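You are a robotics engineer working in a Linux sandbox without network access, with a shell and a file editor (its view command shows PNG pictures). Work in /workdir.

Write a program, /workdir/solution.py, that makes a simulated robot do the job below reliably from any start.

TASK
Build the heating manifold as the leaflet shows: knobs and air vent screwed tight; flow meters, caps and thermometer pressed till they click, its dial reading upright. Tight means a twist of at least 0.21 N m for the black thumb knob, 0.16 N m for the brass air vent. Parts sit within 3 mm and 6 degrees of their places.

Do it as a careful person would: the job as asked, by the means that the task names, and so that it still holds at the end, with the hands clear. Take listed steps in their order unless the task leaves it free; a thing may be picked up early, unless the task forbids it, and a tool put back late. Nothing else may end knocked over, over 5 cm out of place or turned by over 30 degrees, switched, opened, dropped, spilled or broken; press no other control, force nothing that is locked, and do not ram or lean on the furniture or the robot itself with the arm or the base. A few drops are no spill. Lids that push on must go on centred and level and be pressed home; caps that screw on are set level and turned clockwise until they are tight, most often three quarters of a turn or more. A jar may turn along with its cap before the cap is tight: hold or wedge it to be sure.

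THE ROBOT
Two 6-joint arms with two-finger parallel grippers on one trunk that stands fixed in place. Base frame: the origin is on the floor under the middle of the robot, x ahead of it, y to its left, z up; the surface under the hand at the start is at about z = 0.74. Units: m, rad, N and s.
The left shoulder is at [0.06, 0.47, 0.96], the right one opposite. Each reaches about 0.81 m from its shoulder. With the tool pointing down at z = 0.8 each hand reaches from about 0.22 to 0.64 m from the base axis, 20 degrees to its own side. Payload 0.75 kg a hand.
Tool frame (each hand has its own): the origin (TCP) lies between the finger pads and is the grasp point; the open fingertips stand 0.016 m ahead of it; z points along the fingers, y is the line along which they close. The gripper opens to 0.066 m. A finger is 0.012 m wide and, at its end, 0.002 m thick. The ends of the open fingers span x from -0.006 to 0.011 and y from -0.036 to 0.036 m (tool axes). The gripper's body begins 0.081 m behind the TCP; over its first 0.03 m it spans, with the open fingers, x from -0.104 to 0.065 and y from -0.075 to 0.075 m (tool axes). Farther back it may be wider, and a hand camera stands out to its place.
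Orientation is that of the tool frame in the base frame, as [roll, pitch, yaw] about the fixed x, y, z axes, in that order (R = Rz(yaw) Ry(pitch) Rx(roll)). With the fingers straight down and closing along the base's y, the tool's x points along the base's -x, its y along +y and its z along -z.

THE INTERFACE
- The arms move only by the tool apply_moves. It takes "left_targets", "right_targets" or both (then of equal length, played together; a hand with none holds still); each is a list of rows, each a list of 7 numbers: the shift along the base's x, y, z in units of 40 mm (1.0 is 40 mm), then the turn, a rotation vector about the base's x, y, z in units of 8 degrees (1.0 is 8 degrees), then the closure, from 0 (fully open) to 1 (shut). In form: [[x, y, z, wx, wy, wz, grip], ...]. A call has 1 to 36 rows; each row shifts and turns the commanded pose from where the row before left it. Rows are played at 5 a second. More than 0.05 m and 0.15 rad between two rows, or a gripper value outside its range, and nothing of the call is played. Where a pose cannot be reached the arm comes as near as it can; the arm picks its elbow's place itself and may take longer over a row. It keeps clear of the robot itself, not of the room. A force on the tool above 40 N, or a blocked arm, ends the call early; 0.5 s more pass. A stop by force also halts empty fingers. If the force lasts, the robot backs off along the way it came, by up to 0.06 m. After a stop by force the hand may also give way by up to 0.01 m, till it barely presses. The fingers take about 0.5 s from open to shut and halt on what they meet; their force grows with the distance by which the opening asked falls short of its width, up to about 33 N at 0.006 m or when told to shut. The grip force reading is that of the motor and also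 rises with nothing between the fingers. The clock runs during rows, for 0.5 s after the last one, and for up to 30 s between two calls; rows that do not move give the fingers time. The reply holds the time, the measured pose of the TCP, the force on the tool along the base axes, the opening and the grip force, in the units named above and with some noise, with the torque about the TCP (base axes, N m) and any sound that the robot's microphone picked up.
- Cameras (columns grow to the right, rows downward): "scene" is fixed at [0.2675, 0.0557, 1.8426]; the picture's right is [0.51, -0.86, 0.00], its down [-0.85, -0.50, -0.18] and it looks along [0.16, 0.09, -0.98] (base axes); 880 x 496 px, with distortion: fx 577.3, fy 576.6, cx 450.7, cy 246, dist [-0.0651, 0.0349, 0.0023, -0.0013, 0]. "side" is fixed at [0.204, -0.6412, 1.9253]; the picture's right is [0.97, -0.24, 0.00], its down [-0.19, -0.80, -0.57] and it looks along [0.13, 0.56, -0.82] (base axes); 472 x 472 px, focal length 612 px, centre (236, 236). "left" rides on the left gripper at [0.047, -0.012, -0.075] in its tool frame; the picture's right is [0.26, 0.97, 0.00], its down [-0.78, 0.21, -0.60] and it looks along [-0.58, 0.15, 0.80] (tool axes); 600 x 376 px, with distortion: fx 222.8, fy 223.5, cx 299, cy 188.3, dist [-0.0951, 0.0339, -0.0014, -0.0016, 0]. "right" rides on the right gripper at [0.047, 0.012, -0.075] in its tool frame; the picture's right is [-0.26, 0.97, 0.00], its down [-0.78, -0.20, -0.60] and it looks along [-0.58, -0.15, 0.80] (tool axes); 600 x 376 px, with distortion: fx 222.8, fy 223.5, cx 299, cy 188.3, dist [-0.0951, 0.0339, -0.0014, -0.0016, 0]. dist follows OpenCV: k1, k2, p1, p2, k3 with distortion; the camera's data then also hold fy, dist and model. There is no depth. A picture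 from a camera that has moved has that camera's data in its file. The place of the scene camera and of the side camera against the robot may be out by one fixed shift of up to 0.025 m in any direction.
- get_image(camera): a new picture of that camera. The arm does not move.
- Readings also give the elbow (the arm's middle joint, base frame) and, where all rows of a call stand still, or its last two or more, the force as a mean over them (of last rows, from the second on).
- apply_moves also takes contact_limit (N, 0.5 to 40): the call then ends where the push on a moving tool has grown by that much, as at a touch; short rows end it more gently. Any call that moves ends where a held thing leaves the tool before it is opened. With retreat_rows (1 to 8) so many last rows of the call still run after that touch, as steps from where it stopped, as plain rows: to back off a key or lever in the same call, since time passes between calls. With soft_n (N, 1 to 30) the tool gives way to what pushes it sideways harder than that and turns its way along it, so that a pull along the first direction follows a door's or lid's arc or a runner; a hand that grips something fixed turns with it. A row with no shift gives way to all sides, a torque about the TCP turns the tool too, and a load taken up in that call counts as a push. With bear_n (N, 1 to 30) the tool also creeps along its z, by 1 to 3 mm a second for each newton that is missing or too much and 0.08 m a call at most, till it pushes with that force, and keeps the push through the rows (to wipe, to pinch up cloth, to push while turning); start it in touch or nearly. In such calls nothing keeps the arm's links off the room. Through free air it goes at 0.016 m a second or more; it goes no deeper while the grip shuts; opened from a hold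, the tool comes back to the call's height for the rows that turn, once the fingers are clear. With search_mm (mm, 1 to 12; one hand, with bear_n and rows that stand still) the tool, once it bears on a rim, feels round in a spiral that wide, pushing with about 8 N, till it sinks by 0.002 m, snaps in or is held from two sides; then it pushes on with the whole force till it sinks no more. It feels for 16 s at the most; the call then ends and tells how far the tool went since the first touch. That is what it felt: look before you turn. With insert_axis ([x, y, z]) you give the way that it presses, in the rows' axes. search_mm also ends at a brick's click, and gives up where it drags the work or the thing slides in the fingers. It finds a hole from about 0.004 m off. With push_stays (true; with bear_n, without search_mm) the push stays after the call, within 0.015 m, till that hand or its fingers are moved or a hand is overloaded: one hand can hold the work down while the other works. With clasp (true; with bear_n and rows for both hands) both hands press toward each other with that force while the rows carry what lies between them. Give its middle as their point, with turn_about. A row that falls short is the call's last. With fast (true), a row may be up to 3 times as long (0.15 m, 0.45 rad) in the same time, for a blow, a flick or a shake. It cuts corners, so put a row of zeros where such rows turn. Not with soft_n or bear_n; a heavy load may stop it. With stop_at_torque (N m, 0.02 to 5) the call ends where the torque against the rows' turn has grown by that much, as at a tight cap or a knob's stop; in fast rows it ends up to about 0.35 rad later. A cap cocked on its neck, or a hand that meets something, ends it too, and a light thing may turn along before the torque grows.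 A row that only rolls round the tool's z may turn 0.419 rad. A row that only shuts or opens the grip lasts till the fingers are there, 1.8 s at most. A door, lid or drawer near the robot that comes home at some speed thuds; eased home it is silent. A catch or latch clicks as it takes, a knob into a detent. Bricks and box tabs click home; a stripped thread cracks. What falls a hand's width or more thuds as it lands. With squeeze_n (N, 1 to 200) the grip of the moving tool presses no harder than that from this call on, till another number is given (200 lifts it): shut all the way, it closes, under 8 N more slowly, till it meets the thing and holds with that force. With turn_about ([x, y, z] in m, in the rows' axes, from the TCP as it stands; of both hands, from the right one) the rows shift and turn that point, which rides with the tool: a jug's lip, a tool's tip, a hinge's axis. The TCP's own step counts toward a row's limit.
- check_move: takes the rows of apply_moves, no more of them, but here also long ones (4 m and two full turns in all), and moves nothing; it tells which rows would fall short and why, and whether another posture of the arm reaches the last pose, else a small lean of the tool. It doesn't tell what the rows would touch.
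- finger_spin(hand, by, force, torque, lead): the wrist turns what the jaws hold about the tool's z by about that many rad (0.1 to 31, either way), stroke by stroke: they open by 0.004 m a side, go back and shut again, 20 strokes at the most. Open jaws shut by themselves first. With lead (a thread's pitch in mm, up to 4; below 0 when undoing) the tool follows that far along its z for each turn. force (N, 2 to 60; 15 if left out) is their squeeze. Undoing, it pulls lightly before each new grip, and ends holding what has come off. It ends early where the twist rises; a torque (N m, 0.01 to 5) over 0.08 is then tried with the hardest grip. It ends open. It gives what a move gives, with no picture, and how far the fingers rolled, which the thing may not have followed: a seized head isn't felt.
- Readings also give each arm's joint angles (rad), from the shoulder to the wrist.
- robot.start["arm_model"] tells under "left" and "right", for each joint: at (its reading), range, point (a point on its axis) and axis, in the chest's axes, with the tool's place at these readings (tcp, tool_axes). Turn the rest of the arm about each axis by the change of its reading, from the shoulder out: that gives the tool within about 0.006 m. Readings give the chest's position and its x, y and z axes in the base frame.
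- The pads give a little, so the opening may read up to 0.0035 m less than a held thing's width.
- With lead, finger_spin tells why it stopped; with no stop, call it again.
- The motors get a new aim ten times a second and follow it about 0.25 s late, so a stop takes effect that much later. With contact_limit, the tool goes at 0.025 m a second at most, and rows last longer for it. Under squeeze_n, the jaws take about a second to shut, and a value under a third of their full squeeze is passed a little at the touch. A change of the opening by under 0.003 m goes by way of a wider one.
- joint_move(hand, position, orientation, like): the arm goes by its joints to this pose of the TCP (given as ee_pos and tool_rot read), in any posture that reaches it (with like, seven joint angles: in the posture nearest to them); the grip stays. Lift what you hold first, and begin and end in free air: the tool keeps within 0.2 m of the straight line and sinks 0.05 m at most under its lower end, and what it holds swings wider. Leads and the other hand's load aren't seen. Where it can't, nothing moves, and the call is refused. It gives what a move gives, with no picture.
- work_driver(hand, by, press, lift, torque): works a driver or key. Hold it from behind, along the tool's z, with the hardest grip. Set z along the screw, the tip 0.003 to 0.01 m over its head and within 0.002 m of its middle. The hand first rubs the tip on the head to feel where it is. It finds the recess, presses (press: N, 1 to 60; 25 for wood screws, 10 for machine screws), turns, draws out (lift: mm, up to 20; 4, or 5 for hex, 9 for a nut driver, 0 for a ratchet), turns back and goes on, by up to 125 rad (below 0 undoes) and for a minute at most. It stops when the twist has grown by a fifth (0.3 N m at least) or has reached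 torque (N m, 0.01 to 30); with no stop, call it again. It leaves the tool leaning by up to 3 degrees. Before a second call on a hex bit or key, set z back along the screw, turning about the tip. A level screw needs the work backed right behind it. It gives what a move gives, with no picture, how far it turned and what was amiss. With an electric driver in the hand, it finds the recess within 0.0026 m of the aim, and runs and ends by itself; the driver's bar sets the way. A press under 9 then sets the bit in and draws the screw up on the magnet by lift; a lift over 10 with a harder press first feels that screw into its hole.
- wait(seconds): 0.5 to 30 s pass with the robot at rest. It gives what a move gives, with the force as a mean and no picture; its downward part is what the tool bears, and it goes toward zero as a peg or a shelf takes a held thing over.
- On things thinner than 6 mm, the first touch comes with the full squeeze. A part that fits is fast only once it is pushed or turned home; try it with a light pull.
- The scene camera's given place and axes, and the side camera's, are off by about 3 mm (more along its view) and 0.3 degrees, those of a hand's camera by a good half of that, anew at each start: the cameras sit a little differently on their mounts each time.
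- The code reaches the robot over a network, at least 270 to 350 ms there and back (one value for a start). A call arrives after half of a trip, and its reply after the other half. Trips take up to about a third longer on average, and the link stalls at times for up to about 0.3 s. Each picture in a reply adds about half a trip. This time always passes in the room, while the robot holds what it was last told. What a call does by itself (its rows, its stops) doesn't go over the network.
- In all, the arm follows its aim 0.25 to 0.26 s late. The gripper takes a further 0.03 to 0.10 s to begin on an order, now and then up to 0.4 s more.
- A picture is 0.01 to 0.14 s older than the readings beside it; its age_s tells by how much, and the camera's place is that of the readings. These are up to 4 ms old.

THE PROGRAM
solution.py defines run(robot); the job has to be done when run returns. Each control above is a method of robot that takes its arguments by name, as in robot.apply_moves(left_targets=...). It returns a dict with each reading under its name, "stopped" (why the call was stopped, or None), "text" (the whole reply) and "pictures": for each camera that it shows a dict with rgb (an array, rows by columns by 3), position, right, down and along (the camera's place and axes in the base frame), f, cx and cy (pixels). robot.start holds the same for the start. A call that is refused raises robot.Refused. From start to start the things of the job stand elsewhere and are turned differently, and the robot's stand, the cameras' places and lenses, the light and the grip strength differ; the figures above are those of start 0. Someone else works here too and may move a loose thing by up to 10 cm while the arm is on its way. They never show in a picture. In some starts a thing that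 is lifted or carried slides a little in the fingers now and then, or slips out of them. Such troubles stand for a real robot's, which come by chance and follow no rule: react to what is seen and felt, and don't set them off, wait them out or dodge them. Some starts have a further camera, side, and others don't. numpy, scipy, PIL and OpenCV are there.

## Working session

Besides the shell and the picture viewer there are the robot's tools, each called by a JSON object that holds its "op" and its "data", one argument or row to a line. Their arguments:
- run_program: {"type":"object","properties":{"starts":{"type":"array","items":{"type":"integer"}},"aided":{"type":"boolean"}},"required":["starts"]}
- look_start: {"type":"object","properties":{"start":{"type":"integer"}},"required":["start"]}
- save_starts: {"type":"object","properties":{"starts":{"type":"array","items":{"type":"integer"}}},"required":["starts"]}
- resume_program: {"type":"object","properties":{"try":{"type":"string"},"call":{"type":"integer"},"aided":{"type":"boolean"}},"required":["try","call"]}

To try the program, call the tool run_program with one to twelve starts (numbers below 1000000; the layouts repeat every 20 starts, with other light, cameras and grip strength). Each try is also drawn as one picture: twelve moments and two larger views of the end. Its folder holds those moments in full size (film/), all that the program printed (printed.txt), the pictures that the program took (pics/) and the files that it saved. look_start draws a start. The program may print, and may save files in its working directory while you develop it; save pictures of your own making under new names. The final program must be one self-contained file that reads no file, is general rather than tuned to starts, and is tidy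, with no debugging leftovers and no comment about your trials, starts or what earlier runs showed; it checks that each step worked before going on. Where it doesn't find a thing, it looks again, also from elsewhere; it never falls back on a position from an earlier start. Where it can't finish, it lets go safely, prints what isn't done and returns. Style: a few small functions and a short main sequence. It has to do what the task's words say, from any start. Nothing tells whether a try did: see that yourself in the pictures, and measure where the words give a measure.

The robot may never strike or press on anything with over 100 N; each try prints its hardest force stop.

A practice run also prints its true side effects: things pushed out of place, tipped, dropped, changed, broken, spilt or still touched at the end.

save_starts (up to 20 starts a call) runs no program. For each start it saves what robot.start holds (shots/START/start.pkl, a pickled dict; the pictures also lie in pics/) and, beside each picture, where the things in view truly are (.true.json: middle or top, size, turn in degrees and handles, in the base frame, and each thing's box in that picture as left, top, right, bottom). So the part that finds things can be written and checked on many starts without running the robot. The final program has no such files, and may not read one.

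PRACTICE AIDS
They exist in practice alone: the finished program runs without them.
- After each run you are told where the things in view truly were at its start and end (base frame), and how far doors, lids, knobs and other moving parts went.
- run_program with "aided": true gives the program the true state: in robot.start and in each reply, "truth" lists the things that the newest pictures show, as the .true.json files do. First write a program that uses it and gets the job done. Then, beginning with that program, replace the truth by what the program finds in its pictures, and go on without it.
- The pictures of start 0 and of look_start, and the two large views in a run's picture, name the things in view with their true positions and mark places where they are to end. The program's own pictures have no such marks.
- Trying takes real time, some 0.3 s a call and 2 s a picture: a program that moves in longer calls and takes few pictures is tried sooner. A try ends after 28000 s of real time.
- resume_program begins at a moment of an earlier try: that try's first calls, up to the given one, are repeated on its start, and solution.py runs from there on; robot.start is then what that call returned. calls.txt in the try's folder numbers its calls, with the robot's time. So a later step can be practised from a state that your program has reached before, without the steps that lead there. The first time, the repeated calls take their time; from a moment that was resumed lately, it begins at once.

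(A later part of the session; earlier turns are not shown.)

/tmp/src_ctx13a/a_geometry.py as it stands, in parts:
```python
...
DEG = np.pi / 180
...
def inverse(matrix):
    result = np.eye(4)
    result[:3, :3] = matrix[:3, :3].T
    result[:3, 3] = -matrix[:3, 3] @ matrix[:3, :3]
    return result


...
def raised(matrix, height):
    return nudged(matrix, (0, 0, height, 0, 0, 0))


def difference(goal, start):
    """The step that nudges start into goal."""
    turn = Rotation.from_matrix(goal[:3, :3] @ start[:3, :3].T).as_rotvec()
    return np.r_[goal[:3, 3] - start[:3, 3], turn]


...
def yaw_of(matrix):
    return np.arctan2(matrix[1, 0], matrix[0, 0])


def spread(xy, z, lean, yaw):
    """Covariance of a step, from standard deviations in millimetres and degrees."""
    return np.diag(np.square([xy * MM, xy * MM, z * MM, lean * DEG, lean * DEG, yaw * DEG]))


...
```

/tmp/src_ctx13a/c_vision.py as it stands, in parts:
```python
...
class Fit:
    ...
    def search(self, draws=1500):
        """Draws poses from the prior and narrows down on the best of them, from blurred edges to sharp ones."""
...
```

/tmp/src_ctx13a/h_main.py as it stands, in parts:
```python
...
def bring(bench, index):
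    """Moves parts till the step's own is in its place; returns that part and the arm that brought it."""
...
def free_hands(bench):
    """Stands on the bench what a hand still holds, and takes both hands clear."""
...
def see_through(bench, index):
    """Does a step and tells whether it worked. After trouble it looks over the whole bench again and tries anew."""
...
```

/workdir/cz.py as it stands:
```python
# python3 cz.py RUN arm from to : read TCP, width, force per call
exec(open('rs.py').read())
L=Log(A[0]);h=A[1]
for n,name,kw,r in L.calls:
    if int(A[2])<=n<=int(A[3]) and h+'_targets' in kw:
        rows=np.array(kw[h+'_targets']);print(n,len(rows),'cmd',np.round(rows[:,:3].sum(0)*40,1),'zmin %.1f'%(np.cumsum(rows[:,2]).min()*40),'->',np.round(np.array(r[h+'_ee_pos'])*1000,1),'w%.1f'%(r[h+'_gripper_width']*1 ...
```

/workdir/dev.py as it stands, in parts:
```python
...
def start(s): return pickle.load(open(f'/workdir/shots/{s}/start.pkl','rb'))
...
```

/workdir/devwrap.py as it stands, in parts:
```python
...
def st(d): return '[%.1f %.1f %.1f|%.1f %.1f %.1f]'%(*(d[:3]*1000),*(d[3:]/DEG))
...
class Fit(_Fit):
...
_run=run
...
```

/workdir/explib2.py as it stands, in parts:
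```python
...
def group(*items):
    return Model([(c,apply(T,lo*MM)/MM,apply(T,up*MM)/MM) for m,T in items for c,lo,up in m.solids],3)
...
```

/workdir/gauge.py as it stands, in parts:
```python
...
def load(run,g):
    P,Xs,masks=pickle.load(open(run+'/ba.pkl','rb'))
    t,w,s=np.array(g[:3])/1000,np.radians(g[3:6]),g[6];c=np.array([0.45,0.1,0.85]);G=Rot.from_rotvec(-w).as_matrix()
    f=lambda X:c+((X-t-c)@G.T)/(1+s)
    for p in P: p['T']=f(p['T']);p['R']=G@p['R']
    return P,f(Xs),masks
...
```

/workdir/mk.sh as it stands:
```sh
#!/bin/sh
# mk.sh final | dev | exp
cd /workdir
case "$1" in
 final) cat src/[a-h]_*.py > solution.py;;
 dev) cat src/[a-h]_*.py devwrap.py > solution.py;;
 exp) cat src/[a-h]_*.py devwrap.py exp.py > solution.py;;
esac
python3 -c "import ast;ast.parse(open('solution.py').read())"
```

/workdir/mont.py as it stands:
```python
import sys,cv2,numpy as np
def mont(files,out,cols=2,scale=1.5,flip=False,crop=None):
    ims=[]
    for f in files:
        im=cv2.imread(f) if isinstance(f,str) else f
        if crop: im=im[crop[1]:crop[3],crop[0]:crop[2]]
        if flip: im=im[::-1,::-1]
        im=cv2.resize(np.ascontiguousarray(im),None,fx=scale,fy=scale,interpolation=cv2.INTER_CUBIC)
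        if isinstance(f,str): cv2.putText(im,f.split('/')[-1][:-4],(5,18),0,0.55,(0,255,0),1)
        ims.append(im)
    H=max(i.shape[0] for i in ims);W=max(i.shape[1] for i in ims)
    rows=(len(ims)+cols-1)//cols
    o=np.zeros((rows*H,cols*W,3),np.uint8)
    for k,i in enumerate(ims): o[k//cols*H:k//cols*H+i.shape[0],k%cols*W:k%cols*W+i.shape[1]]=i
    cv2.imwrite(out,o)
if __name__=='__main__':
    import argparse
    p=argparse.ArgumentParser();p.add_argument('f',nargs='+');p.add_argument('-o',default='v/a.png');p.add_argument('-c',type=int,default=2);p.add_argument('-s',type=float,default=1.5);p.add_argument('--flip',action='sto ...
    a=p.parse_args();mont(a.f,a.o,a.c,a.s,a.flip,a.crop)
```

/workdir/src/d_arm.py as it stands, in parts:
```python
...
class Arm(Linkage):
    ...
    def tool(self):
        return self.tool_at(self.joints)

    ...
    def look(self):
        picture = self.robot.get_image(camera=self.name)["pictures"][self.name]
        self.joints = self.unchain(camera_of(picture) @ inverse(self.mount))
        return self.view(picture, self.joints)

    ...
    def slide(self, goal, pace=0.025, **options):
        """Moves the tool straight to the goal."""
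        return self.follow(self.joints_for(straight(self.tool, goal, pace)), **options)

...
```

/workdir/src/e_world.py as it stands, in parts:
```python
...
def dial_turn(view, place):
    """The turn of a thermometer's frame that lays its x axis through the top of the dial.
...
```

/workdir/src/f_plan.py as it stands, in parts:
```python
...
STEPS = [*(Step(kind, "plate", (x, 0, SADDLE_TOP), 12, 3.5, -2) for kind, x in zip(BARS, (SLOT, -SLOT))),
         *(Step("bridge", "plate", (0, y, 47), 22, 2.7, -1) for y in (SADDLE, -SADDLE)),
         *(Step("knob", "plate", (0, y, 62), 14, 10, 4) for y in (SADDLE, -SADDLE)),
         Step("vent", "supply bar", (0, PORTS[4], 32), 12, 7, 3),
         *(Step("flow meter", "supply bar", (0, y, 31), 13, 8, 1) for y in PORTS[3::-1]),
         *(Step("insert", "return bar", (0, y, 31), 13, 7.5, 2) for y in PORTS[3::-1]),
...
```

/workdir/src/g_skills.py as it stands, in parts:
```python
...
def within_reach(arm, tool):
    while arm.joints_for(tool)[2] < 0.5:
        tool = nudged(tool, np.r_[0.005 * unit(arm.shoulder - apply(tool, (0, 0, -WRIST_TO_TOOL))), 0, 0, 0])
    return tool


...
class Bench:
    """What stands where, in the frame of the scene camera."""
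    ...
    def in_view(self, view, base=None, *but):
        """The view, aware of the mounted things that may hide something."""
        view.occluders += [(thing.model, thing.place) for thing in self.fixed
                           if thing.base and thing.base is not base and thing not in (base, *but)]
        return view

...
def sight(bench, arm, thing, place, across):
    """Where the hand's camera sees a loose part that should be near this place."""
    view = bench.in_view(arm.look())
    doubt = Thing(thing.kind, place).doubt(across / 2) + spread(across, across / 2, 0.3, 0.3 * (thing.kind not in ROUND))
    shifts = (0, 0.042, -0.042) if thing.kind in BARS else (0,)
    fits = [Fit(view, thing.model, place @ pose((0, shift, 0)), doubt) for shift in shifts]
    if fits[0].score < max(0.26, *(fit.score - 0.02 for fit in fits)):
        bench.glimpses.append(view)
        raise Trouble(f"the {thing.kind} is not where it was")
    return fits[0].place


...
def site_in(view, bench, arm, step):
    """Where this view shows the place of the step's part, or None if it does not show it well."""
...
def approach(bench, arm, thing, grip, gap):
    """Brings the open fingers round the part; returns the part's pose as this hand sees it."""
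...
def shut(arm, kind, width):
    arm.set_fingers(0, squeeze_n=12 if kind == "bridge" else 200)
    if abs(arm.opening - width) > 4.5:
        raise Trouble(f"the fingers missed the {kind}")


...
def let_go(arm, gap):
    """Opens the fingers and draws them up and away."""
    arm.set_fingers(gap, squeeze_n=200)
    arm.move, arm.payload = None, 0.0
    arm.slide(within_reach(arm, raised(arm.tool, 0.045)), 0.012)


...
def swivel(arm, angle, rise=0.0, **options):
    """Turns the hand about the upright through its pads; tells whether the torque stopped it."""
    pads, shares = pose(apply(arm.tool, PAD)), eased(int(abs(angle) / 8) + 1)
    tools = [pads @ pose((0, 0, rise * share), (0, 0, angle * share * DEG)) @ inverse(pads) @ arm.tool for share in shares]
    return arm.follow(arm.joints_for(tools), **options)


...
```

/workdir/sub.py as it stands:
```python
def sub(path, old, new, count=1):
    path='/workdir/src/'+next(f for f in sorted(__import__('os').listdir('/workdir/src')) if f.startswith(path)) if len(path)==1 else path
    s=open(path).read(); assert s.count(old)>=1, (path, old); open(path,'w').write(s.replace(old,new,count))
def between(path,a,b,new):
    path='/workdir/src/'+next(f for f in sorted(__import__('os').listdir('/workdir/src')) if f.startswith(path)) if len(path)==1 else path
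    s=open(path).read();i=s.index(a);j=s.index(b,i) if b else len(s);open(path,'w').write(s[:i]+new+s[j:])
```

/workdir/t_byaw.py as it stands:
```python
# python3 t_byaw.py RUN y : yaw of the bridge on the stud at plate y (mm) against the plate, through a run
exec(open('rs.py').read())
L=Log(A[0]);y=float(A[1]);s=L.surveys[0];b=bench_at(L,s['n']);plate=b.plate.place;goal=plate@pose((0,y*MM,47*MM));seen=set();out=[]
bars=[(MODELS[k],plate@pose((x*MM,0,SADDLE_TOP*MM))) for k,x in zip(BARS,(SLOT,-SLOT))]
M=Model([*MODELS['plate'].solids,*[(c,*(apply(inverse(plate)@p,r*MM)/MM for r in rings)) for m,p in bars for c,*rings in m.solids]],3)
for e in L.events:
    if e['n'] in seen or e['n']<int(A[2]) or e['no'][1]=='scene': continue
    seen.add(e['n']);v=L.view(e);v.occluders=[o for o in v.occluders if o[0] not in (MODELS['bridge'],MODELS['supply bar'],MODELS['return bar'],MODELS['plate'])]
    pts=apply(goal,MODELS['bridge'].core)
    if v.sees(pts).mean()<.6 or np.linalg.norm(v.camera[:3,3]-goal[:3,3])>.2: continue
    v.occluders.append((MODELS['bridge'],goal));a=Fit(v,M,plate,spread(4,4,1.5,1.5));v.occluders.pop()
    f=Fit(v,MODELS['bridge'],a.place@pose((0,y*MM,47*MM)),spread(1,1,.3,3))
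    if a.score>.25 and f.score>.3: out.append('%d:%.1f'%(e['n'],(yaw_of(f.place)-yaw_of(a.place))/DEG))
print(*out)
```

View /workdir/runs/032_start250/film.png

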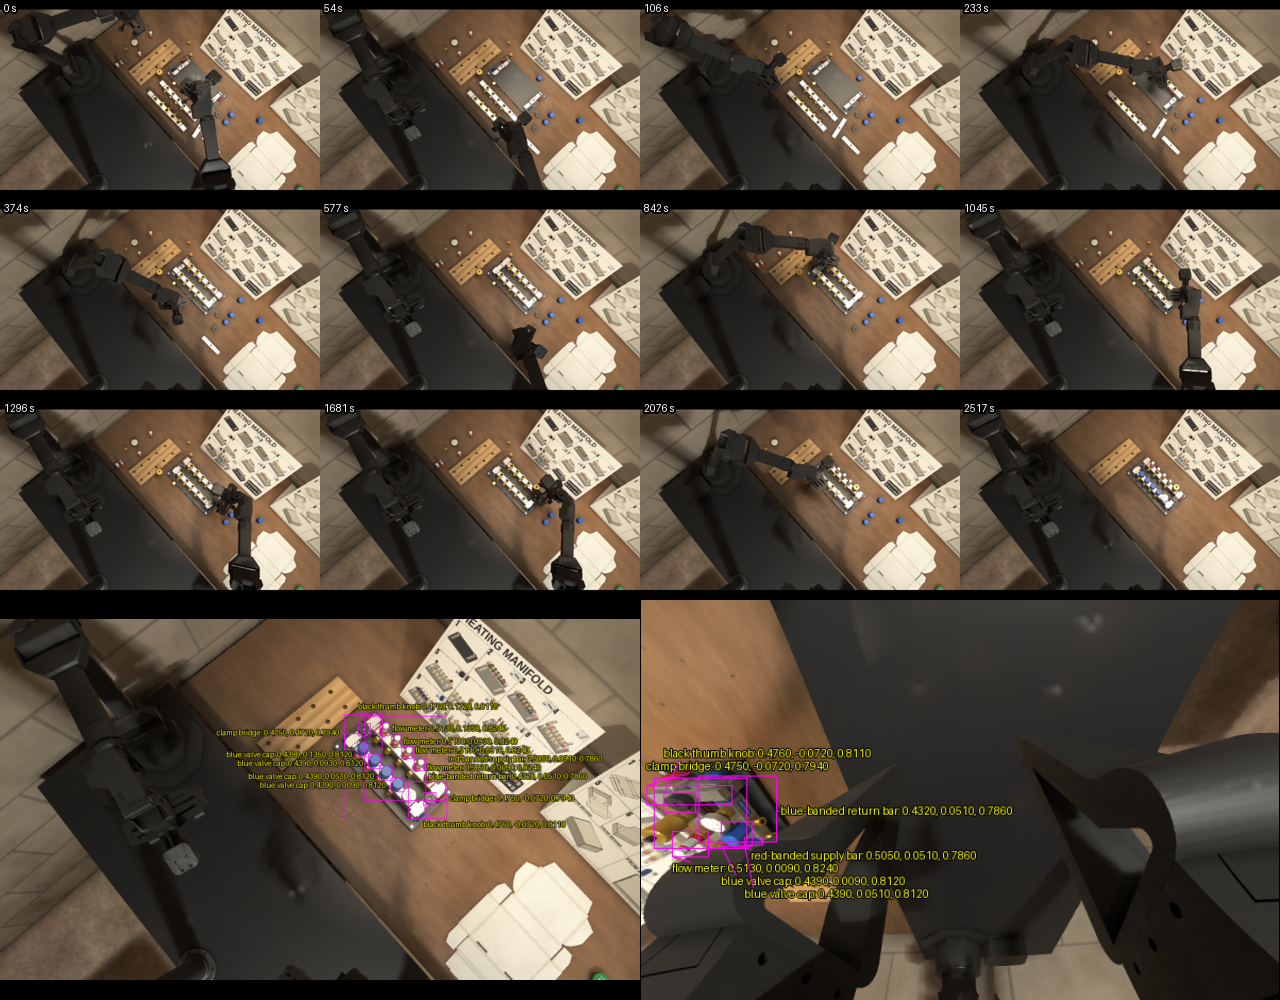

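```bash
cd /workdir && cp exp.py exp_031.py && cat > exp.py <<'EOF'

def dial_error(bench,arm,thing,step):
    goal=bench.goal(step);view=arm.look();seen=site_in(view,bench,arm,step);got=seen is not None;seen=goal if seen is None else seen
    view=arm.view(view.picture,arm.joints);fit=Fit(view,thing.model,seen,spread(1.5,3,1.5,0))
    place=fit.place@dial_turn(view,fit.place)
    print('n%d'%bench.robot.n,'site',got,'%.2f'%fit.score,st(difference(place,seen)),flush=True)
    return yaw_of(inverse(seen)@place)/DEG
def dial(robot,n):
    bench=Bench(robot);step=STEPS[19]
    for i in (0,1): see_through(bench,i)
    thing,arm=bring(bench,19);grip=inverse(arm.held);print('tilt %.0f'%np.degrees(np.arccos(-arm.tool[2,2])),arm.name)
    dial_error(bench,arm,thing,step);arm.slide(within_reach(arm,raised(arm.tool,0.03)),still=2);dial_error(bench,arm,thing,step)
    for angle,torque in ((-12,0.15),(12,0.3)):
        approach(bench,arm,thing,grip,50);shut(arm,'thermometer',35);y=yaw_of(arm.tool)
        s=swivel(arm,angle,still=2,stop_at_torque=torque);print('swivel',angle,s,'%.1f'%((yaw_of(arm.tool)-y)/DEG));let_go(arm,50);dial_error(bench,arm,thing,step)
    free_hands(bench)
def MAIN(robot):
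    import re
    n=int(re.search(r'start(\d+)',os.getcwd()).group(1))
    return dial(robot,n) if n>=1000 else _run(robot)
EOF
sh mk.sh exp
```

```text
(no output)
```

{"op": "run_program", "data": {
  "starts": [1002,1006,1009]
}}

```text
start 1002: the program ran to its end; ended at 404 s after 177 calls; force stops 0; side effects: none; picture: runs/033_start1002/film.png
truly, at the start (base frame, m): red-banded supply bar middle [0.322, 0.026, 0.762], turned -91.0 degrees; blue-banded return bar middle [0.242, 0.049, 0.762], turned -94.0 degrees; clamp bridge middle [0.249, -0.18, 0.747], turned 10.0 degrees; clamp bridge middle [0.605, -0.311, 0.747], turned -111.0 degrees; brass valve insert middle [0.253, 0.228, 0.754], turned -71.0 degrees; brass valve insert middle [0.208, 0.268, 0.754], turned 51.0 degrees; brass valve insert middle [0.391, -0.019, 0.754], turned -132.0 degrees; brass valve insert middle [0.605, 0.33, 0.754], turned -6.0 degrees; black thumb knob middle [0.422, -0.164, 0.749], turned -26.0 degrees; black thumb knob middle [0.588, -0.142, 0.749], turned 99.0 degrees; flow meter middle [0.437, 0.391, 0.769], turned -171.0 degrees; blue valve cap middle [0.611, 0.008, 0.757], turned 142.0 degrees; flow meter middle [0.351, 0.194, 0.769], turned -91.0 degrees; blue valve cap middle [0.48, -0.261, 0.757], turned -117.0 degrees; flow meter middle [0.408, 0.217, 0.769], turned -159.0 degrees; blue valve cap middle [0.632, 0.159, 0.757], turned 14.0 degrees
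truly, at the end (base frame, m): red-banded supply bar middle [0.506, 0.049, 0.786], turned -90.0 degrees; blue-banded return bar middle [0.431, 0.049, 0.786], turned -90.0 degrees; clamp bridge middle [0.249, -0.18, 0.747], turned 10.0 degrees; clamp bridge middle [0.605, -0.311, 0.747], turned -111.0 degrees; brass valve insert middle [0.253, 0.228, 0.754], turned -71.0 degrees; brass valve insert middle [0.208, 0.268, 0.754], turned 51.0 degrees; brass valve insert middle [0.391, -0.019, 0.754], turned -132.0 degrees; brass valve insert middle [0.605, 0.33, 0.754], turned -6.0 degrees; black thumb knob middle [0.422, -0.164, 0.749], turned -26.0 degrees; black thumb knob middle [0.588, -0.142, 0.749], turned 99.0 degrees; flow meter middle [0.437, 0.391, 0.769], turned -171.0 degrees; blue valve cap middle [0.335, -0.185, 0.757], turned 12.0 degrees; flow meter middle [0.351, 0.194, 0.769], turned -91.0 degrees; blue valve cap middle [0.48, -0.261, 0.757], turned -117.0 degrees; flow meter middle [0.408, 0.217, 0.769], turned -159.0 degrees; blue valve cap middle [0.632, 0.159, 0.757], turned 14.0 degrees
tilt 31 left
n173 site True 0.70 [-1.0 0.6 1.3|0.2 -1.5 0.6]
n175 site True 0.73 [1.6 -1.3 -2.2|0.5 -0.4 1.5]
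py", line 1948, in MAIN
    return dial(robot,n) if n>=1000 else _run(robot)
           ~~~~^^^^^^^^^
  File "solution.py", line 1942, in dial
    approach(bench,arm,thing,grip,50);shut(arm,'thermometer',35);y=yaw_of(arm.tool)
    ~~~~~~~~^^^^^^^^^^^^^^^^^^^^^^^^^
  File "solution.py", line 1870, in g
    try: r=f(*a,**k)
           ~^^^^^^^^
  File "solution.py", line 1547, in approach
    place = sight(bench, arm, thing, thing.place, 4)
  File "solution.py", line 1481, in sight
    raise Trouble(f"the {thing.kind} is not where it was")
<run_path>.Trouble: the thermometer is not where it was

calls 177 clock 404 real 657 cpu 42 rss 228

start 1006: the program ran to its end; ended at 366 s after 162 calls; force stops 0; side effects: none; picture: runs/033_start1006/film.png
truly, at the start (base frame, m): red-banded supply bar middle [0.344, 0.049, 0.762], turned -86.0 degrees; blue-banded return bar middle [0.26, 0.065, 0.762], turned -90.0 degrees; clamp bridge middle [0.516, -0.218, 0.747], turned -94.0 degrees; clamp bridge middle [0.335, -0.191, 0.747], turned -97.0 degrees; brass valve insert middle [0.205, 0.057, 0.754], turned -101.0 degrees; brass valve insert middle [0.623, 0.253, 0.754], turned -47.0 degrees; brass valve insert middle [0.309, 0.501, 0.754], turned -20.0 degrees; brass valve insert middle [0.523, 0.213, 0.754], turned 58.0 degrees; black thumb knob middle [0.366, -0.134, 0.749], turned 6.0 degrees; black thumb knob middle [0.357, -0.303, 0.749], turned -147.0 degrees; flow meter middle [0.247, 0.421, 0.769], turned -38.0 degrees; blue valve cap middle [0.598, 0.027, 0.757], turned 145.0 degrees; flow meter middle [0.37, 0.22, 0.769], turned -107.0 degrees; blue valve cap middle [0.308, -0.139, 0.757], turned 33.0 degrees; flow meter middle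 [0.45, 0.419, 0.769], turned 36.0 degrees; blue valve cap middle [0.595, -0.1, 0.757], turned -137.0 degrees
truly, at the end (base frame, m): red-banded supply bar middle [0.506, 0.049, 0.786], turned -90.0 degrees; blue-banded return bar middle [0.432, 0.051, 0.786], turned -90.0 degrees; clamp bridge middle [0.516, -0.218, 0.747], turned -94.0 degrees; clamp bridge middle [0.335, -0.191, 0.747], turned -97.0 degrees; brass valve insert middle [0.205, 0.057, 0.754], turned -101.0 degrees; brass valve insert middle [0.623, 0.253, 0.754], turned -47.0 degrees; brass valve insert middle [0.309, 0.501, 0.754], turned -20.0 degrees; brass valve insert middle [0.523, 0.213, 0.754], turned 58.0 degrees; black thumb knob middle [0.366, -0.134, 0.749], turned 6.0 degrees; black thumb knob middle [0.357, -0.303, 0.749], turned -147.0 degrees; flow meter middle [0.247, 0.421, 0.769], turned -38.0 degrees; blue valve cap middle [0.598, 0.027, 0.757], turned 145.0 degrees; flow meter middle [0.37, 0.22, 0.769], turned -107.0 degrees; blue valve cap middle [0.308, -0.139, 0.757], turned 33.0 degrees; flow meter middle [0.45, 0.419, 0.769], turned 36.0 degrees; blue valve cap middle [0.595, -0.1, 0.757], turned -137.0 degrees
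tilt 17 right
n158 site True 0.67 [1.6 0.8 -2.5|-1.2 1.9 -0.3]
n160 site True 0.67 [0.4 0.8 -0.1|1.7 0.2 -0.6]
py", line 1948, in MAIN
    return dial(robot,n) if n>=1000 else _run(robot)
           ~~~~^^^^^^^^^
  File "solution.py", line 1942, in dial
    approach(bench,arm,thing,grip,50);shut(arm,'thermometer',35);y=yaw_of(arm.tool)
    ~~~~~~~~^^^^^^^^^^^^^^^^^^^^^^^^^
  File "solution.py", line 1870, in g
    try: r=f(*a,**k)
           ~^^^^^^^^
  File "solution.py", line 1547, in approach
    place = sight(bench, arm, thing, thing.place, 4)
  File "solution.py", line 1481, in sight
    raise Trouble(f"the {thing.kind} is not where it was")
<run_path>.Trouble: the thermometer is not where it was

calls 162 clock 365 real 616 cpu 67 rss 250

start 1009: the program ran to its end; ended at 430 s after 174 calls; force stops 0; side effects: none; picture: runs/033_start1009/film.png
truly, at the start (base frame, m): red-banded supply bar middle [0.348, 0.096, 0.762], turned -91.0 degrees; blue-banded return bar middle [0.26, 0.123, 0.762], turned -84.0 degrees; clamp bridge middle [0.515, -0.199, 0.747], turned 1.0 degrees; clamp bridge middle [0.621, -0.225, 0.747], turned 171.0 degrees; brass valve insert middle [0.319, 0.473, 0.754], turned -137.0 degrees; brass valve insert middle [0.579, 0.185, 0.754], turned 174.0 degrees; brass valve insert middle [0.207, 0.379, 0.754], turned 93.0 degrees; brass valve insert middle [0.616, 0.341, 0.754], turned -139.0 degrees; black thumb knob middle [0.358, -0.162, 0.749], turned 126.0 degrees; black thumb knob middle [0.605, -0.015, 0.749], turned 150.0 degrees; flow meter middle [0.374, 0.453, 0.769], turned 35.0 degrees; blue valve cap middle [0.314, -0.259, 0.757], turned 83.0 degrees; flow meter middle [0.595, 0.267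, 0.769], turned 149.0 degrees; blue valve cap middle [0.442, -0.122, 0.757], turned -58.0 degrees; flow meter middle [0.212, 0.33, 0.769], turned -154.0 degrees; blue valve cap middle [0.569, -0.122, 0.757], turned 100.0 degrees
truly, at the end (base frame, m): red-banded supply bar middle [0.506, 0.1, 0.786], turned -90.0 degrees; blue-banded return bar middle [0.431, 0.1, 0.786], turned -90.0 degrees; clamp bridge middle [0.515, -0.199, 0.747], turned 1.0 degrees; clamp bridge middle [0.621, -0.225, 0.747], turned 171.0 degrees; brass valve insert middle [0.319, 0.473, 0.754], turned -137.0 degrees; brass valve insert middle [0.579, 0.185, 0.754], turned 174.0 degrees; brass valve insert middle [0.207, 0.379, 0.754], turned 93.0 degrees; brass valve insert middle [0.616, 0.341, 0.754], turned -139.0 degrees; black thumb knob middle [0.358, -0.162, 0.749], turned 126.0 degrees; black thumb knob middle [0.608, -0.103, 0.749], turned 149.0 degrees; flow meter middle [0.374, 0.453, 0.769], turned 35.0 degrees; blue valve cap middle [0.314, -0.259, 0.757], turned 83.0 degrees; flow meter middle [0.595, 0.267, 0.769], turned 149.0 degrees; blue valve cap middle [0.442, -0.122, 0.757], turned -58.0 degrees; flow meter middle [0.212, 0.33, 0.769], turned -154.0 degrees; blue valve cap middle [0.569, -0.122, 0.757], turned 100.0 degrees
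Step 1, supply bar: the knob is not where it was
tilt 18 left
n170 site True 0.76 [1.6 0.1 -1.3|0.2 -1.2 -0.2]
n172 site True 0.77 [1.5 0.1 -0.7|0.3 -1.9 -0.7]
py", line 1948, in MAIN
    return dial(robot,n) if n>=1000 else _run(robot)
           ~~~~^^^^^^^^^
  File "solution.py", line 1942, in dial
    approach(bench,arm,thing,grip,50);shut(arm,'thermometer',35);y=yaw_of(arm.tool)
    ~~~~~~~~^^^^^^^^^^^^^^^^^^^^^^^^^
  File "solution.py", line 1870, in g
    try: r=f(*a,**k)
           ~^^^^^^^^
  File "solution.py", line 1547, in approach
    place = sight(bench, arm, thing, thing.place, 4)
  File "solution.py", line 1481, in sight
    raise Trouble(f"the {thing.kind} is not where it was")
<run_path>.Trouble: the thermometer is not where it was

calls 174 clock 429 real 666 cpu 50 rss 255
```

```bash
cd /workdir && python3 - <<'EOF'
exec(open('sub.py').read())
sub('g','''    view = bench.in_view(arm.look())
    doubt = Thing''','''    view = bench.in_view(arm.look(), None, thing)
    doubt = Thing''')
EOF
sh mk.sh exp; python3 lg.py 033_1009 n170 n172; cp v/a.png v/b.png; ls v | head -50
```

```text
a.png
b.png
c.png
col.pkl
f.png
found101.pkl
found102.pkl
found103.pkl
found105.pkl
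found107.pkl
found110.pkl
found111.pkl
found112.pkl
found113.pkl
found116.pkl
found120.pkl
found121.pkl
found122.pkl
found123.pkl
found124.pkl
found125.pkl
found126.pkl
found127.pkl
found128.pkl
found129.pkl
found130.pkl
found131.pkl
found132.pkl
found133.pkl
found134.pkl
found135.pkl
found136.pkl
found137.pkl
found138.pkl
found139.pkl
inse.png
k.png
scenes0.png
scenes12.png
scenes16.png
scenes4.png
scenes8.png
t.png
ther.png
v.png
vent.png
```

View /workdir/v/b.png

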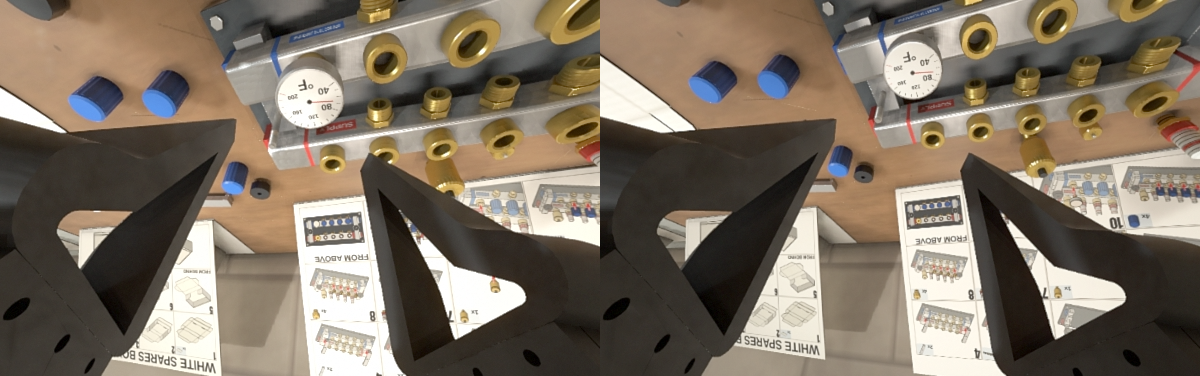

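{"op": "run_program", "data": {
  "starts": [1026,1029]
}}

```text
start 1026: the program ran to its end; ended at 382 s after 174 calls; force stops 0; side effects: none; picture: runs/034_start1026/film.png
truly, at the start (base frame, m): red-banded supply bar middle [0.344, 0.049, 0.762], turned -86.0 degrees; blue-banded return bar middle [0.26, 0.065, 0.762], turned -90.0 degrees; clamp bridge middle [0.516, -0.218, 0.747], turned -94.0 degrees; clamp bridge middle [0.335, -0.191, 0.747], turned -97.0 degrees; brass valve insert middle [0.205, 0.057, 0.754], turned -101.0 degrees; brass valve insert middle [0.623, 0.253, 0.754], turned -47.0 degrees; brass valve insert middle [0.309, 0.501, 0.754], turned -20.0 degrees; brass valve insert middle [0.523, 0.213, 0.754], turned 58.0 degrees; black thumb knob middle [0.366, -0.134, 0.749], turned 6.0 degrees; black thumb knob middle [0.357, -0.303, 0.749], turned -147.0 degrees; flow meter middle [0.247, 0.421, 0.769], turned -38.0 degrees; blue valve cap middle [0.598, 0.027, 0.757], turned 145.0 degrees; flow meter middle [0.37, 0.22, 0.769], turned -107.0 degrees; blue valve cap middle [0.308, -0.139, 0.757], turned 33.0 degrees; flow meter middle [0.45, 0.419, 0.769], turned 36.0 degrees; blue valve cap middle [0.595, -0.1, 0.757], turned -137.0 degrees
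truly, at the end (base frame, m): red-banded supply bar middle [0.505, 0.049, 0.786], turned -90.0 degrees; blue-banded return bar middle [0.432, 0.051, 0.786], turned -90.0 degrees; clamp bridge middle [0.516, -0.218, 0.747], turned -94.0 degrees; clamp bridge middle [0.335, -0.191, 0.747], turned -97.0 degrees; brass valve insert middle [0.205, 0.057, 0.754], turned -101.0 degrees; brass valve insert middle [0.623, 0.253, 0.754], turned -47.0 degrees; brass valve insert middle [0.309, 0.501, 0.754], turned -20.0 degrees; brass valve insert middle [0.523, 0.213, 0.754], turned 58.0 degrees; black thumb knob middle [0.366, -0.134, 0.749], turned 6.0 degrees; black thumb knob middle [0.357, -0.303, 0.749], turned -147.0 degrees; flow meter middle [0.247, 0.421, 0.769], turned -38.0 degrees; blue valve cap middle [0.598, 0.027, 0.757], turned 145.0 degrees; flow meter middle [0.37, 0.22, 0.769], turned -107.0 degrees; blue valve cap middle [0.308, -0.139, 0.757], turned 33.0 degrees; flow meter middle [0.45, 0.419, 0.769], turned 36.0 degrees; blue valve cap middle [0.595, -0.1, 0.757], turned -137.0 degrees
tilt 18 right
n145 site True 0.67 [0.9 -0.1 -1.4|-1.8 0.9 1.0]
n147 site True 0.73 [1.2 0.3 -0.9|0.1 -1.1 1.0]
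swivel -12 False -11.4
n161 site True 0.76 [-0.5 0.6 0.6|1.5 0.4 -10.6]
swivel 12 False 11.4
n173 site True 0.78 [2.4 1.7 -3.6|-1.1 0.1 1.2]
calls 174 clock 382 real 498 cpu 65 rss 246

start 1029: the program ran to its end; ended at 372 s after 172 calls; force stops 0; side effects: none; picture: runs/034_start1029/film.png
truly, at the start (base frame, m): red-banded supply bar middle [0.348, 0.096, 0.762], turned -91.0 degrees; blue-banded return bar middle [0.26, 0.123, 0.762], turned -84.0 degrees; clamp bridge middle [0.515, -0.199, 0.747], turned 1.0 degrees; clamp bridge middle [0.621, -0.225, 0.747], turned 171.0 degrees; brass valve insert middle [0.319, 0.473, 0.754], turned -137.0 degrees; brass valve insert middle [0.579, 0.185, 0.754], turned 174.0 degrees; brass valve insert middle [0.207, 0.379, 0.754], turned 93.0 degrees; brass valve insert middle [0.616, 0.341, 0.754], turned -139.0 degrees; black thumb knob middle [0.358, -0.162, 0.749], turned 126.0 degrees; black thumb knob middle [0.605, -0.015, 0.749], turned 150.0 degrees; flow meter middle [0.374, 0.453, 0.769], turned 35.0 degrees; blue valve cap middle [0.314, -0.259, 0.757], turned 83.0 degrees; flow meter middle [0.595, 0.267, 0.769], turned 149.0 degrees; blue valve cap middle [0.442, -0.122, 0.757], turned -58.0 degrees; flow meter middle [0.212, 0.33, 0.769], turned -154.0 degrees; blue valve cap middle [0.569, -0.122, 0.757], turned 100.0 degrees
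truly, at the end (base frame, m): red-banded supply bar middle [0.506, 0.101, 0.786], turned -90.0 degrees; blue-banded return bar middle [0.432, 0.1, 0.786], turned -90.0 degrees; clamp bridge middle [0.515, -0.199, 0.747], turned 1.0 degrees; clamp bridge middle [0.621, -0.225, 0.747], turned 171.0 degrees; brass valve insert middle [0.319, 0.473, 0.754], turned -137.0 degrees; brass valve insert middle [0.579, 0.185, 0.754], turned 174.0 degrees; brass valve insert middle [0.207, 0.379, 0.754], turned 93.0 degrees; brass valve insert middle [0.616, 0.341, 0.754], turned -139.0 degrees; black thumb knob middle [0.358, -0.162, 0.749], turned 126.0 degrees; black thumb knob middle [0.541, 0.464, 0.749], turned 100.0 degrees; flow meter middle [0.374, 0.453, 0.769], turned 35.0 degrees; blue valve cap middle [0.314, -0.259, 0.757], turned 83.0 degrees; flow meter middle [0.595, 0.267, 0.769], turned 149.0 degrees; blue valve cap middle [0.442, -0.122, 0.757], turned -58.0 degrees; flow meter middle [0.212, 0.33, 0.769], turned -154.0 degrees; blue valve cap middle [0.569, -0.122, 0.757], turned 100.0 degrees
tilt 18 left
n141 site True 0.68 [-0.2 -0.0 -0.2|-0.1 0.9 1.8]
n143 site True 0.71 [1.5 0.2 -0.6|0.4 -1.7 1.9]
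swivel -12 False -11.7
n158 site True 0.61 [-0.6 0.3 0.1|-1.1 2.9 -10.8]
swivel 12 False 11.3
n171 site True 0.68 [1.6 -0.2 -1.3|-0.6 -0.5 0.5]
calls 172 clock 372 real 446 cpu 37 rss 228
```

```bash
cd /workdir && cat > t_tight.py <<'EOF'
# total closed-finger turn and the twist read at the last strokes, for each screwed part
import glob,re,pickle,sys,numpy as np
for f in sorted(glob.glob('runs/%s_*/log.txt'%sys.argv[1])):
    C={c[0]:c for c in pickle.load(open(f[:-3]+'pkl','rb'))['calls']};out=[];tot=0;T=[]
    for l in open(f,errors='replace'):
        m=re.search(r'^ *(\d+) +\d+ +screw (\w+)',l)
        if m: kind=m[2]
        m=re.search(r'^ *(\d+) +\d+ +shut ([LR])',l)
        if m: n0=int(m[1]);h={'L':'left','R':'right'}[m[2]]
        m=re.search(r'^ *(\d+) +\d+ +swivel [LR] (-\d+) .*?(True|False)',l)
        if m:
            n=int(m[1]);d=-np.degrees(C[n][3][h+'_tool_rot'][2]-C[n-1][3][h+'_tool_rot'][2]);tot+=(d+30)%360-30;T.append(C[n][3][h+'_moment'][2])
        if 'check_seat' in l and T: out.append('%s %.1f turns, free %.2f, last %s'%(kind,tot/360,np.median(T[:-3]),' '.join('%.2f'%t for t in T[-3:])));tot=0;T=[]
    print(f[-11:-8],' | '.join(out))
EOF
python3 t_tight.py 032
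```

```text
240 knob 6.1 turns, free 0.07, last -0.20 -0.32 0.43 | knob 6.1 turns, free 0.14, last -0.28 -0.27 0.21 | vent 4.0 turns, free 0.20, last -0.43 -0.36 0.67
243 knob 6.3 turns, free 0.08, last -0.24 -0.22 0.45 | knob 6.1 turns, free 0.10, last -0.25 -0.34 0.19 | vent 4.1 turns, free 0.16, last -0.32 -0.31 0.50
244 knob 6.3 turns, free 0.08, last -0.34 -0.22 0.53 | knob 6.2 turns, free 0.09, last -0.37 -0.29 0.34 | vent 3.9 turns, free 0.17, last -0.38 -0.43 0.29
245 knob 6.1 turns, free 0.06, last -0.16 -0.29 0.41 | knob 7.4 turns, free 0.07, last -0.14 -0.24 0.48 | vent 4.0 turns, free 0.16, last -0.21 -0.34 0.28
250 knob 6.1 turns, free 0.04, last -0.10 -0.29 0.41 | knob 6.1 turns, free 0.10, last -0.36 -0.40 0.46 | vent 4.0 turns, free 0.15, last -0.19 -0.31 0.56
251 knob 6.1 turns, free 0.08, last -0.19 -0.26 0.41 | knob 6.2 turns, free 0.14, last -0.28 -0.38 0.33 | vent 4.1 turns, free 0.14, last -0.22 -0.22 0.48
253 knob 6.1 turns, free 0.11, last -0.27 -0.32 0.38 | knob 6.1 turns, free 0.17, last -0.45 -0.42 0.39 | vent 4.2 turns, free 0.23, last -0.36 -0.33 0.45
256 knob 6.1 turns, free 0.07, last -0.17 -0.20 0.45 | knob 6.2 turns, free 0.12, last -0.31 -0.29 0.49 | vent 4.3 turns, free 0.17, last -0.41 -0.32 0.37
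258 knob 6.1 turns, free 0.08, last -0.16 -0.38 0.57 | knob 6.0 turns, free 0.16, last -0.45 -0.44 0.38 | vent 3.9 turns, free 0.19, last -0.36 -0.42 0.51
259 knob 6.6 turns, free 0.05, last -0.28 -0.24 0.49 | knob 6.1 turns, free 0.16, last -0.18 -0.32 0.38 | vent 4.0 turns, free 0.19, last -0.24 -0.31 0.34
```

```bash
cd /workdir && python3 - <<'EOF'
import pickle,numpy as np,re
L=pickle.load(open('runs/030_start219/log.pkl','rb'))
for c in L['calls'][::-1]:
    t=[t for t in c[3].get('truth',[]) if 'knob' in t['name']]
    if t: print(t[0]);break
for run,h in (('243','right'),('240','right')):
    f='runs/032_start%s/'%run;C={c[0]:c for c in pickle.load(open(f+'log.pkl','rb'))['calls']}
    ns=[int(l.split()[0]) for l in open(f+'log.txt') if re.search('swivel [LR] -10 ',l)];n=ns[1]
    for k in range(n-12,n+3):
        r=C[k][3]
        if h+'_targets' in C[k][2]:
            rows=np.array(C[k][2][h+'_targets']);print(run,k,len(rows),'cmd yaw %.1f'%(rows[:,5].sum()*8),'yaw %.1f'%np.degrees(r[h+'_tool_rot'][2]),'w%.1f'%(r[h+'_gripper_width']*1000),'g%.0f'%r[h+'_grip_force'],'M',np.round(r[h+'_moment'],2),'F',np.round(r[h+'_ft_force']),(r['stopped'] or '')[:60])
print(C[n-1][3]['text'][:1500])
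EOF
```

```text
{'name': 'black thumb knob', 'centre': [0.484, -0.158, 0.749], 'size': [0.029, 0.029, 0.019], 'yaw': -81.0, 'tilt': 0, 'foot_top_z': [0.74, 0.759]}
243 530 2 cmd yaw 0.4 yaw -98.4 w43.2 g0 M [-0.01 -0.19 -0.11] F [-1. -1.  2.] 
243 531 1 cmd yaw 0.0 yaw -98.5 w28.5 g33 M [-0.08 -0.44 -0.13] F [-3. -2.  2.] 
243 532 21 cmd yaw -99.7 yaw -118.9 w28.1 g32 M [ 0.   -0.28 -0.25] F [-4. -1. -3.] stopped in row 5 (right hand): the torque grew by the amount
243 533 1 cmd yaw 0.0 yaw -118.2 w43.3 g0 M [-0.01 -0.14 -0.08] F [-5. -2. -0.] 
243 534 5 cmd yaw 20.0 yaw -98.0 w43.3 g0 M [-0.1  -0.18 -0.08] F [-12.  -6.   1.] 
243 536 4 cmd yaw -0.3 yaw -97.4 w43.3 g0 M [ 0.1  -0.11 -0.13] F [ 1.  1. -5.] 
243 537 3 cmd yaw -0.8 yaw -98.3 w43.3 g0 M [0.04 0.2  0.1 ] F [0. 0. 3.] 
243 538 3 cmd yaw 0.1 yaw -98.7 w43.3 g0 M [-0.12  0.1   0.17] F [ 0. -1.  3.] 
243 539 2 cmd yaw 0.0 yaw -98.2 w43.3 g0 M [-0.12  0.09  0.16] F [-3. -2.  4.] 
243 540 1 cmd yaw 0.0 yaw -98.0 w28.8 g33 M [-0.06 -0.42 -0.2 ] F [-7. -4.  3.] 
243 541 21 cmd yaw -99.6 yaw -100.9 w28.7 g34 M [ 0.02 -0.1  -0.34] F [-9. -4. -1.] stopped in row 3 (right hand): the torque grew by the amount
243 542 4 cmd yaw -10.2 yaw -109.2 w28.7 g33 M [0.12 0.27 0.19] F [12.  7. -6.] 
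243 543 1 cmd yaw 0.0 yaw -109.4 w42.6 g0 M [-0.13  0.11  0.18] F [14.  7. -4.] 
243 544 5 cmd yaw 0.5 yaw -109.5 w42.6 g0 M [ 0.12 -0.08 -0.12] F [ 0. -0. -6.] 
240 628 15 cmd yaw 70.5 yaw -104.4 w42.6 g0 M [-0.06 -0.22 -0.13] F [-10.  -7.   3.] 
240 630 1 cmd yaw 0.0 yaw -103.9 w28.6 g32 M [ 0.18 -0.06 -0.1 ] F [-12.  -8.   2.] 
240 631 16 cmd yaw -70.4 yaw -117.6 w28.7 g33 M [ 0.01 -0.26 -0.28] F [-6. -2. -2.] stopped in row 4 (right hand): the torque grew by the amount
240 632 1 cmd yaw 0.0 yaw -116.9 w43.4 g0 M [ 0.   -0.12 -0.05] F [-2. -1.  1.] 
240 633 3 cmd yaw 13.8 yaw -103.6 w43.4 g0 M [-0.06 -0.23 -0.11] F [-11.  -6.   3.] 
240 635 4 cmd yaw -0.2 yaw -103.1 w43.4 g0 M [-0.12  0.22  0.16] F [12.  8. -5.] 
240 636 3 cmd yaw -0.1 yaw -102.8 w43.4 g0 M [-0.13  0.12  0.2 ] F [ 1. -0.  4.] 
240 637 2 cmd yaw -0.5 yaw -103.4 w43.4 g0 M [0.02 0.16 0.17] F [ 1. -0.  1.] 
240 638 1 cmd yaw 0.0 yaw -103.4 w28.7 g34 M [-0.23  0.02  0.14] F [2. 2. 2.] 
240 639 16 cmd yaw -70.3 yaw -116.0 w28.2 g32 M [-0.04 -0.23 -0.27] F [-6. -2. -2.] stopped in row 3 (right hand): the torque grew by the amount
240 640 4 cmd yaw -10.1 yaw -123.9 w28.4 g33 M [-0.09  0.2   0.21] F [11.  8. -4.] 
240 641 1 cmd yaw 0.0 yaw -125.2 w42.9 g0 M [-0.05  0.22  0.07] F [11.  8. -6.] 
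240 642 5 cmd yaw 0.3 yaw -125.2 w42.9 g0 M [ 0.17 -0.15 -0.12] F [ 3.  1. -6.] 
clock: 1443.5
left_ee_pos: [0.0164, 0.2214, 1.0183]
left_tool_rot: [-3.14, -0.002, 1.408]
left_ft_force: [-0.1, 0.1, -0.8]
left_moment: [-0.01, -0.04, 0.01]
left_gripper_width: 0.0434
left_grip_force: 0.1
left_joint angles: [1.744, -0.34, 0.0, 2.059, 0.002, 1.424, 0.009]
left_elbow: [0.0648, 0.5122, 1.2632]
right_ee_pos: [0.5303, -0.0297, 0.8322]
right_tool_rot: [3.1, 0.737, -2.025]
right_ft_force: [-5.7, -1.7, -2.5]
right_moment: [-0.04, -0.23, -0.27]
right_gripper_width: 0.0282
right_grip_force: 32.3
right_joint angles: [0.648, 0.82, 0.0, 1.239, 0.728, 0.538, -1.019]
right_elbow: [0.2675, -0.3119, 1.121]
right joints allow a turn about the tool's z of: [4.014, -1.92]
chest position: [0.0001, 0.0, 0.96]
chest axes: [[1.0, 0.0, -0.0002], [0.0, 1.0, -0.0001], [0.0002, 0.0001, 1.0]]
stopped in row 3 (right hand): the torque grew by the amount asked; the commanded pose is now the measured one
```

```bash
cd /workdir && cat > t_kyaw.py <<'EOF'
# true yaw of the knob against the hand's over the last strokes (aided runs)
import pickle,numpy as np,re,glob,sys
for f in sorted(sum((glob.glob('runs/%s_*/'%r) for r in sys.argv[1:]),[])):
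    try: C={c[0]:c for c in pickle.load(open(f+'log.pkl','rb'))['calls']}
    except Exception: continue
    if not C[5][3].get('truth') and not C[6][3].get('truth'): continue
    for l in open(f+'log.txt'):
        m=re.search(r'screw (\w+)',l)
        if m: kind=m[1]
        m=re.search(r'stroke [LR],(\d+)',l)
        if m: tilt=m[1]
        m=re.search(r'^ *(\d+).*swivel ([LR]) -10 ',l)
        if m and kind=='knob':
            n=int(m[1]);h={'L':'left','R':'right'}[m[2]];p=C[n][3][h+'_ee_pos'];out=[]
            def ky(k):
                t=[t for t in C[k][3].get('truth',[]) if 'knob' in t['name'] and np.hypot(t['centre'][0]-p[0],t['centre'][1]-p[1])<.04]
                return t[0]['yaw'] if t else np.nan
            w=lambda a:(a+180)%360-180
            for k in range(n-14,n+3):
                if h+'_targets' in C[k][2] and (C[k][3][h+'_gripper_width']<.033 or w(ky(k)-ky(k-1))):
                    hy=w(np.degrees(C[k][3][h+'_tool_rot'][2]-C[k-1][3].get(h+'_tool_rot',[0,0,np.nan])[2]));r=len(C[k][2][h+'_targets'])
                    if r>1 or w(ky(k)-ky(k-1)): out.append('%s%.0f/%.0f'%('S' if C[k][3]['stopped'] else 'o' if r==1 else '',hy,w(ky(k)-ky(k-1))))
            print(f[5:8],f[-4:-1],m[2],'t'+tilt,'hand/knob',' '.join(out),'M %.2f'%C[n][3][h+'_moment'][2],'end yaw',ky(n+2))
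EOF
python3 t_kyaw.py 025 026 027 028 029 030 | tail -50
```

```text
026 160 L t0 hand/knob -178/-179 S-40/-40 S-10/-1 -6/-5 o-0/-1 M 0.42 end yaw 104.0
026 160 R t41 hand/knob S-12/-5 S-18/-6 -7/-5 M 0.49 end yaw -82.0
026 161 L t0 hand/knob S-4/0 S-5/0 -6/-1 M 0.31 end yaw 138.0
026 161 R t0 hand/knob S-26/-1 S-24/0 -7/0 M 0.30 end yaw -2.0
026 165 L t0 hand/knob S-98/-98 S-10/-2 -5/-3 M 0.52 end yaw -81.0
026 165 R t25 hand/knob -137/-81 S-1/0 S-1/0 -8/0 M 0.31 end yaw -154.0
026 167 L t0 hand/knob o0/-1 -179/-178 o0/-1 S-32/-31 S-6/-5 -5/-4 M 0.46 end yaw 101.0
026 167 R t10 hand/knob S-3/0 S-17/-4 -4/-3 o-3/-1 M 0.50 end yaw -62.0
026 168 L t0 hand/knob -179/-180 S-35/-34 S-10/-6 -5/-4 M 0.50 end yaw -153.0
026 168 R t18 hand/knob S-2/0 S-19/-1 -6/0 o-3/-1 M 0.45 end yaw -109.0
026 169 L t0 hand/knob S-46/-45 S-16/-1 -6/-4 o-3/-1 M 0.44 end yaw -150.0
026 169 R t31 hand/knob S-9/0 S-9/-1 -6/-3 M 0.51 end yaw 27.0
026 170 L t0 hand/knob S-36/-11 S-7/0 S-8/0 -5/-4 M 0.49 end yaw 11.0
026 170 R t0 hand/knob S-32/-8 S-6/0 -6/-2 o-2/-1 M 0.36 end yaw -46.0
026 171 L t0 hand/knob S-44/-42 S-16/-1 -7/-2 M 0.36 end yaw 95.0
029 202 L t0 hand/knob S-55/-45 S-2/-3 -6/-6 M 0.50 end yaw 16.0
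029 202 R t25 hand/knob S-1/-1 S-1/-1 -6/0 M 0.48 end yaw 52.0
029 203 L t10 hand/knob -179/-179 S-56/-55 S-2/0 -6/0 M 0.41 end yaw -84.0
029 203 R t31 hand/knob -85/-52 S-1/0 S-2/0 -7/0 M 0.33 end yaw 175.0
029 204 L t0 hand/knob S-52/-51 S-6/-6 -5/-5 M 0.48 end yaw 79.0
029 204 R t18 hand/knob -127/-121 S-2/-3 S-1/-2 -5/-4 M 0.47 end yaw -70.0
029 212 L t0 hand/knob -179/-180 S-42/-41 S-14/-2 -6/-5 M 0.42 end yaw 43.0
029 212 R t0 hand/knob o0/1 S-103/-103 S-12/-2 -6/-5 M 0.38 end yaw -117.0
029 214 L t0 hand/knob S-50/-49 S-4/0 -6/0 M 0.23 end yaw -98.0
029 215 L t25 hand/knob S-6/-3 S-11/-5 -5/-1 M 0.57 end yaw 19.0
029 215 R t45 hand/knob S-28/-27 o-0/-1 S-20/-20 -7/-4 M 0.36 end yaw -54.0
029 216 L t0 hand/knob -179/-179 o-0/-1 S-37/-36 S-9/-3 -5/-4 M 0.46 end yaw 68.0
029 216 R t18 hand/knob S-21/-18 S-2/0 -7/0 M 0.21 end yaw 1.0
030 042 L t0 hand/knob S-125/-114 S-12/-5 -5/-4 M 0.37 end yaw 55.0
030 049 L t0 hand/knob S-39/-39 o1/1 S-6/-6 -5/-5 M 0.47 end yaw 121.0
030 217 L t0 hand/knob -179/-179 S-39/-39 S-13/-4 -5/-4 o-0/-1 M 0.51 end yaw 84.0
030 217 R t25 hand/knob S-29/-21 S-1/0 -6/-1 M 0.52 end yaw 110.0
030 220 L t0 hand/knob -179/-179 S-40/-40 S-13/-3 -6/-5 M 0.45 end yaw 123.0
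030 220 R t41 hand/knob -89/-89 S-44/-43 S-24/-11 -8/-6 M 0.31 end yaw -91.0
030 221 L t0 hand/knob onan/-2 -179/-178 S-43/-42 S-14/-2 -5/-4 M 0.47 end yaw 43.0
030 221 R t18 hand/knob S-14/-1 o0/1 S-15/-3 -5/-2 M 0.46 end yaw 21.0
030 225 L t0 hand/knob S-2/0 S-3/0 -6/0 M 0.27 end yaw -46.0
030 225 R t25 hand/knob o0/-2 -126/-125 o-0/-1 S-9/-6 o1/1 S-8/-1 -6/-3 M 0.46 end yaw 159.0
030 227 L t0 hand/knob S-40/-39 S-10/-1 -6/-4 M 0.39 end yaw 157.0
030 227 R t18 hand/knob S-7/-1 S-8/-2 -6/-5 M 0.43 end yaw -55.0
030 228 L t0 hand/knob o0/-1 -179/-178 S-35/-35 S-4/-2 -5/-3 M 0.46 end yaw -148.0
030 228 R t18 hand/knob o0/-2 -126/-122 o-2/-1 S-1/-2 S-2/-2 -4/-3 o-3/-1 M 0.56 end yaw -104.0
030 233 L t10 hand/knob o0/-1 -178/-179 S-16/-16 o2/1 S-11/-10 -6/-2 M 0.23 end yaw 94.0
030 233 R t36 hand/knob o-0/-1 S-23/-21 S-13/-15 -8/-6 M 0.31 end yaw -115.0
```

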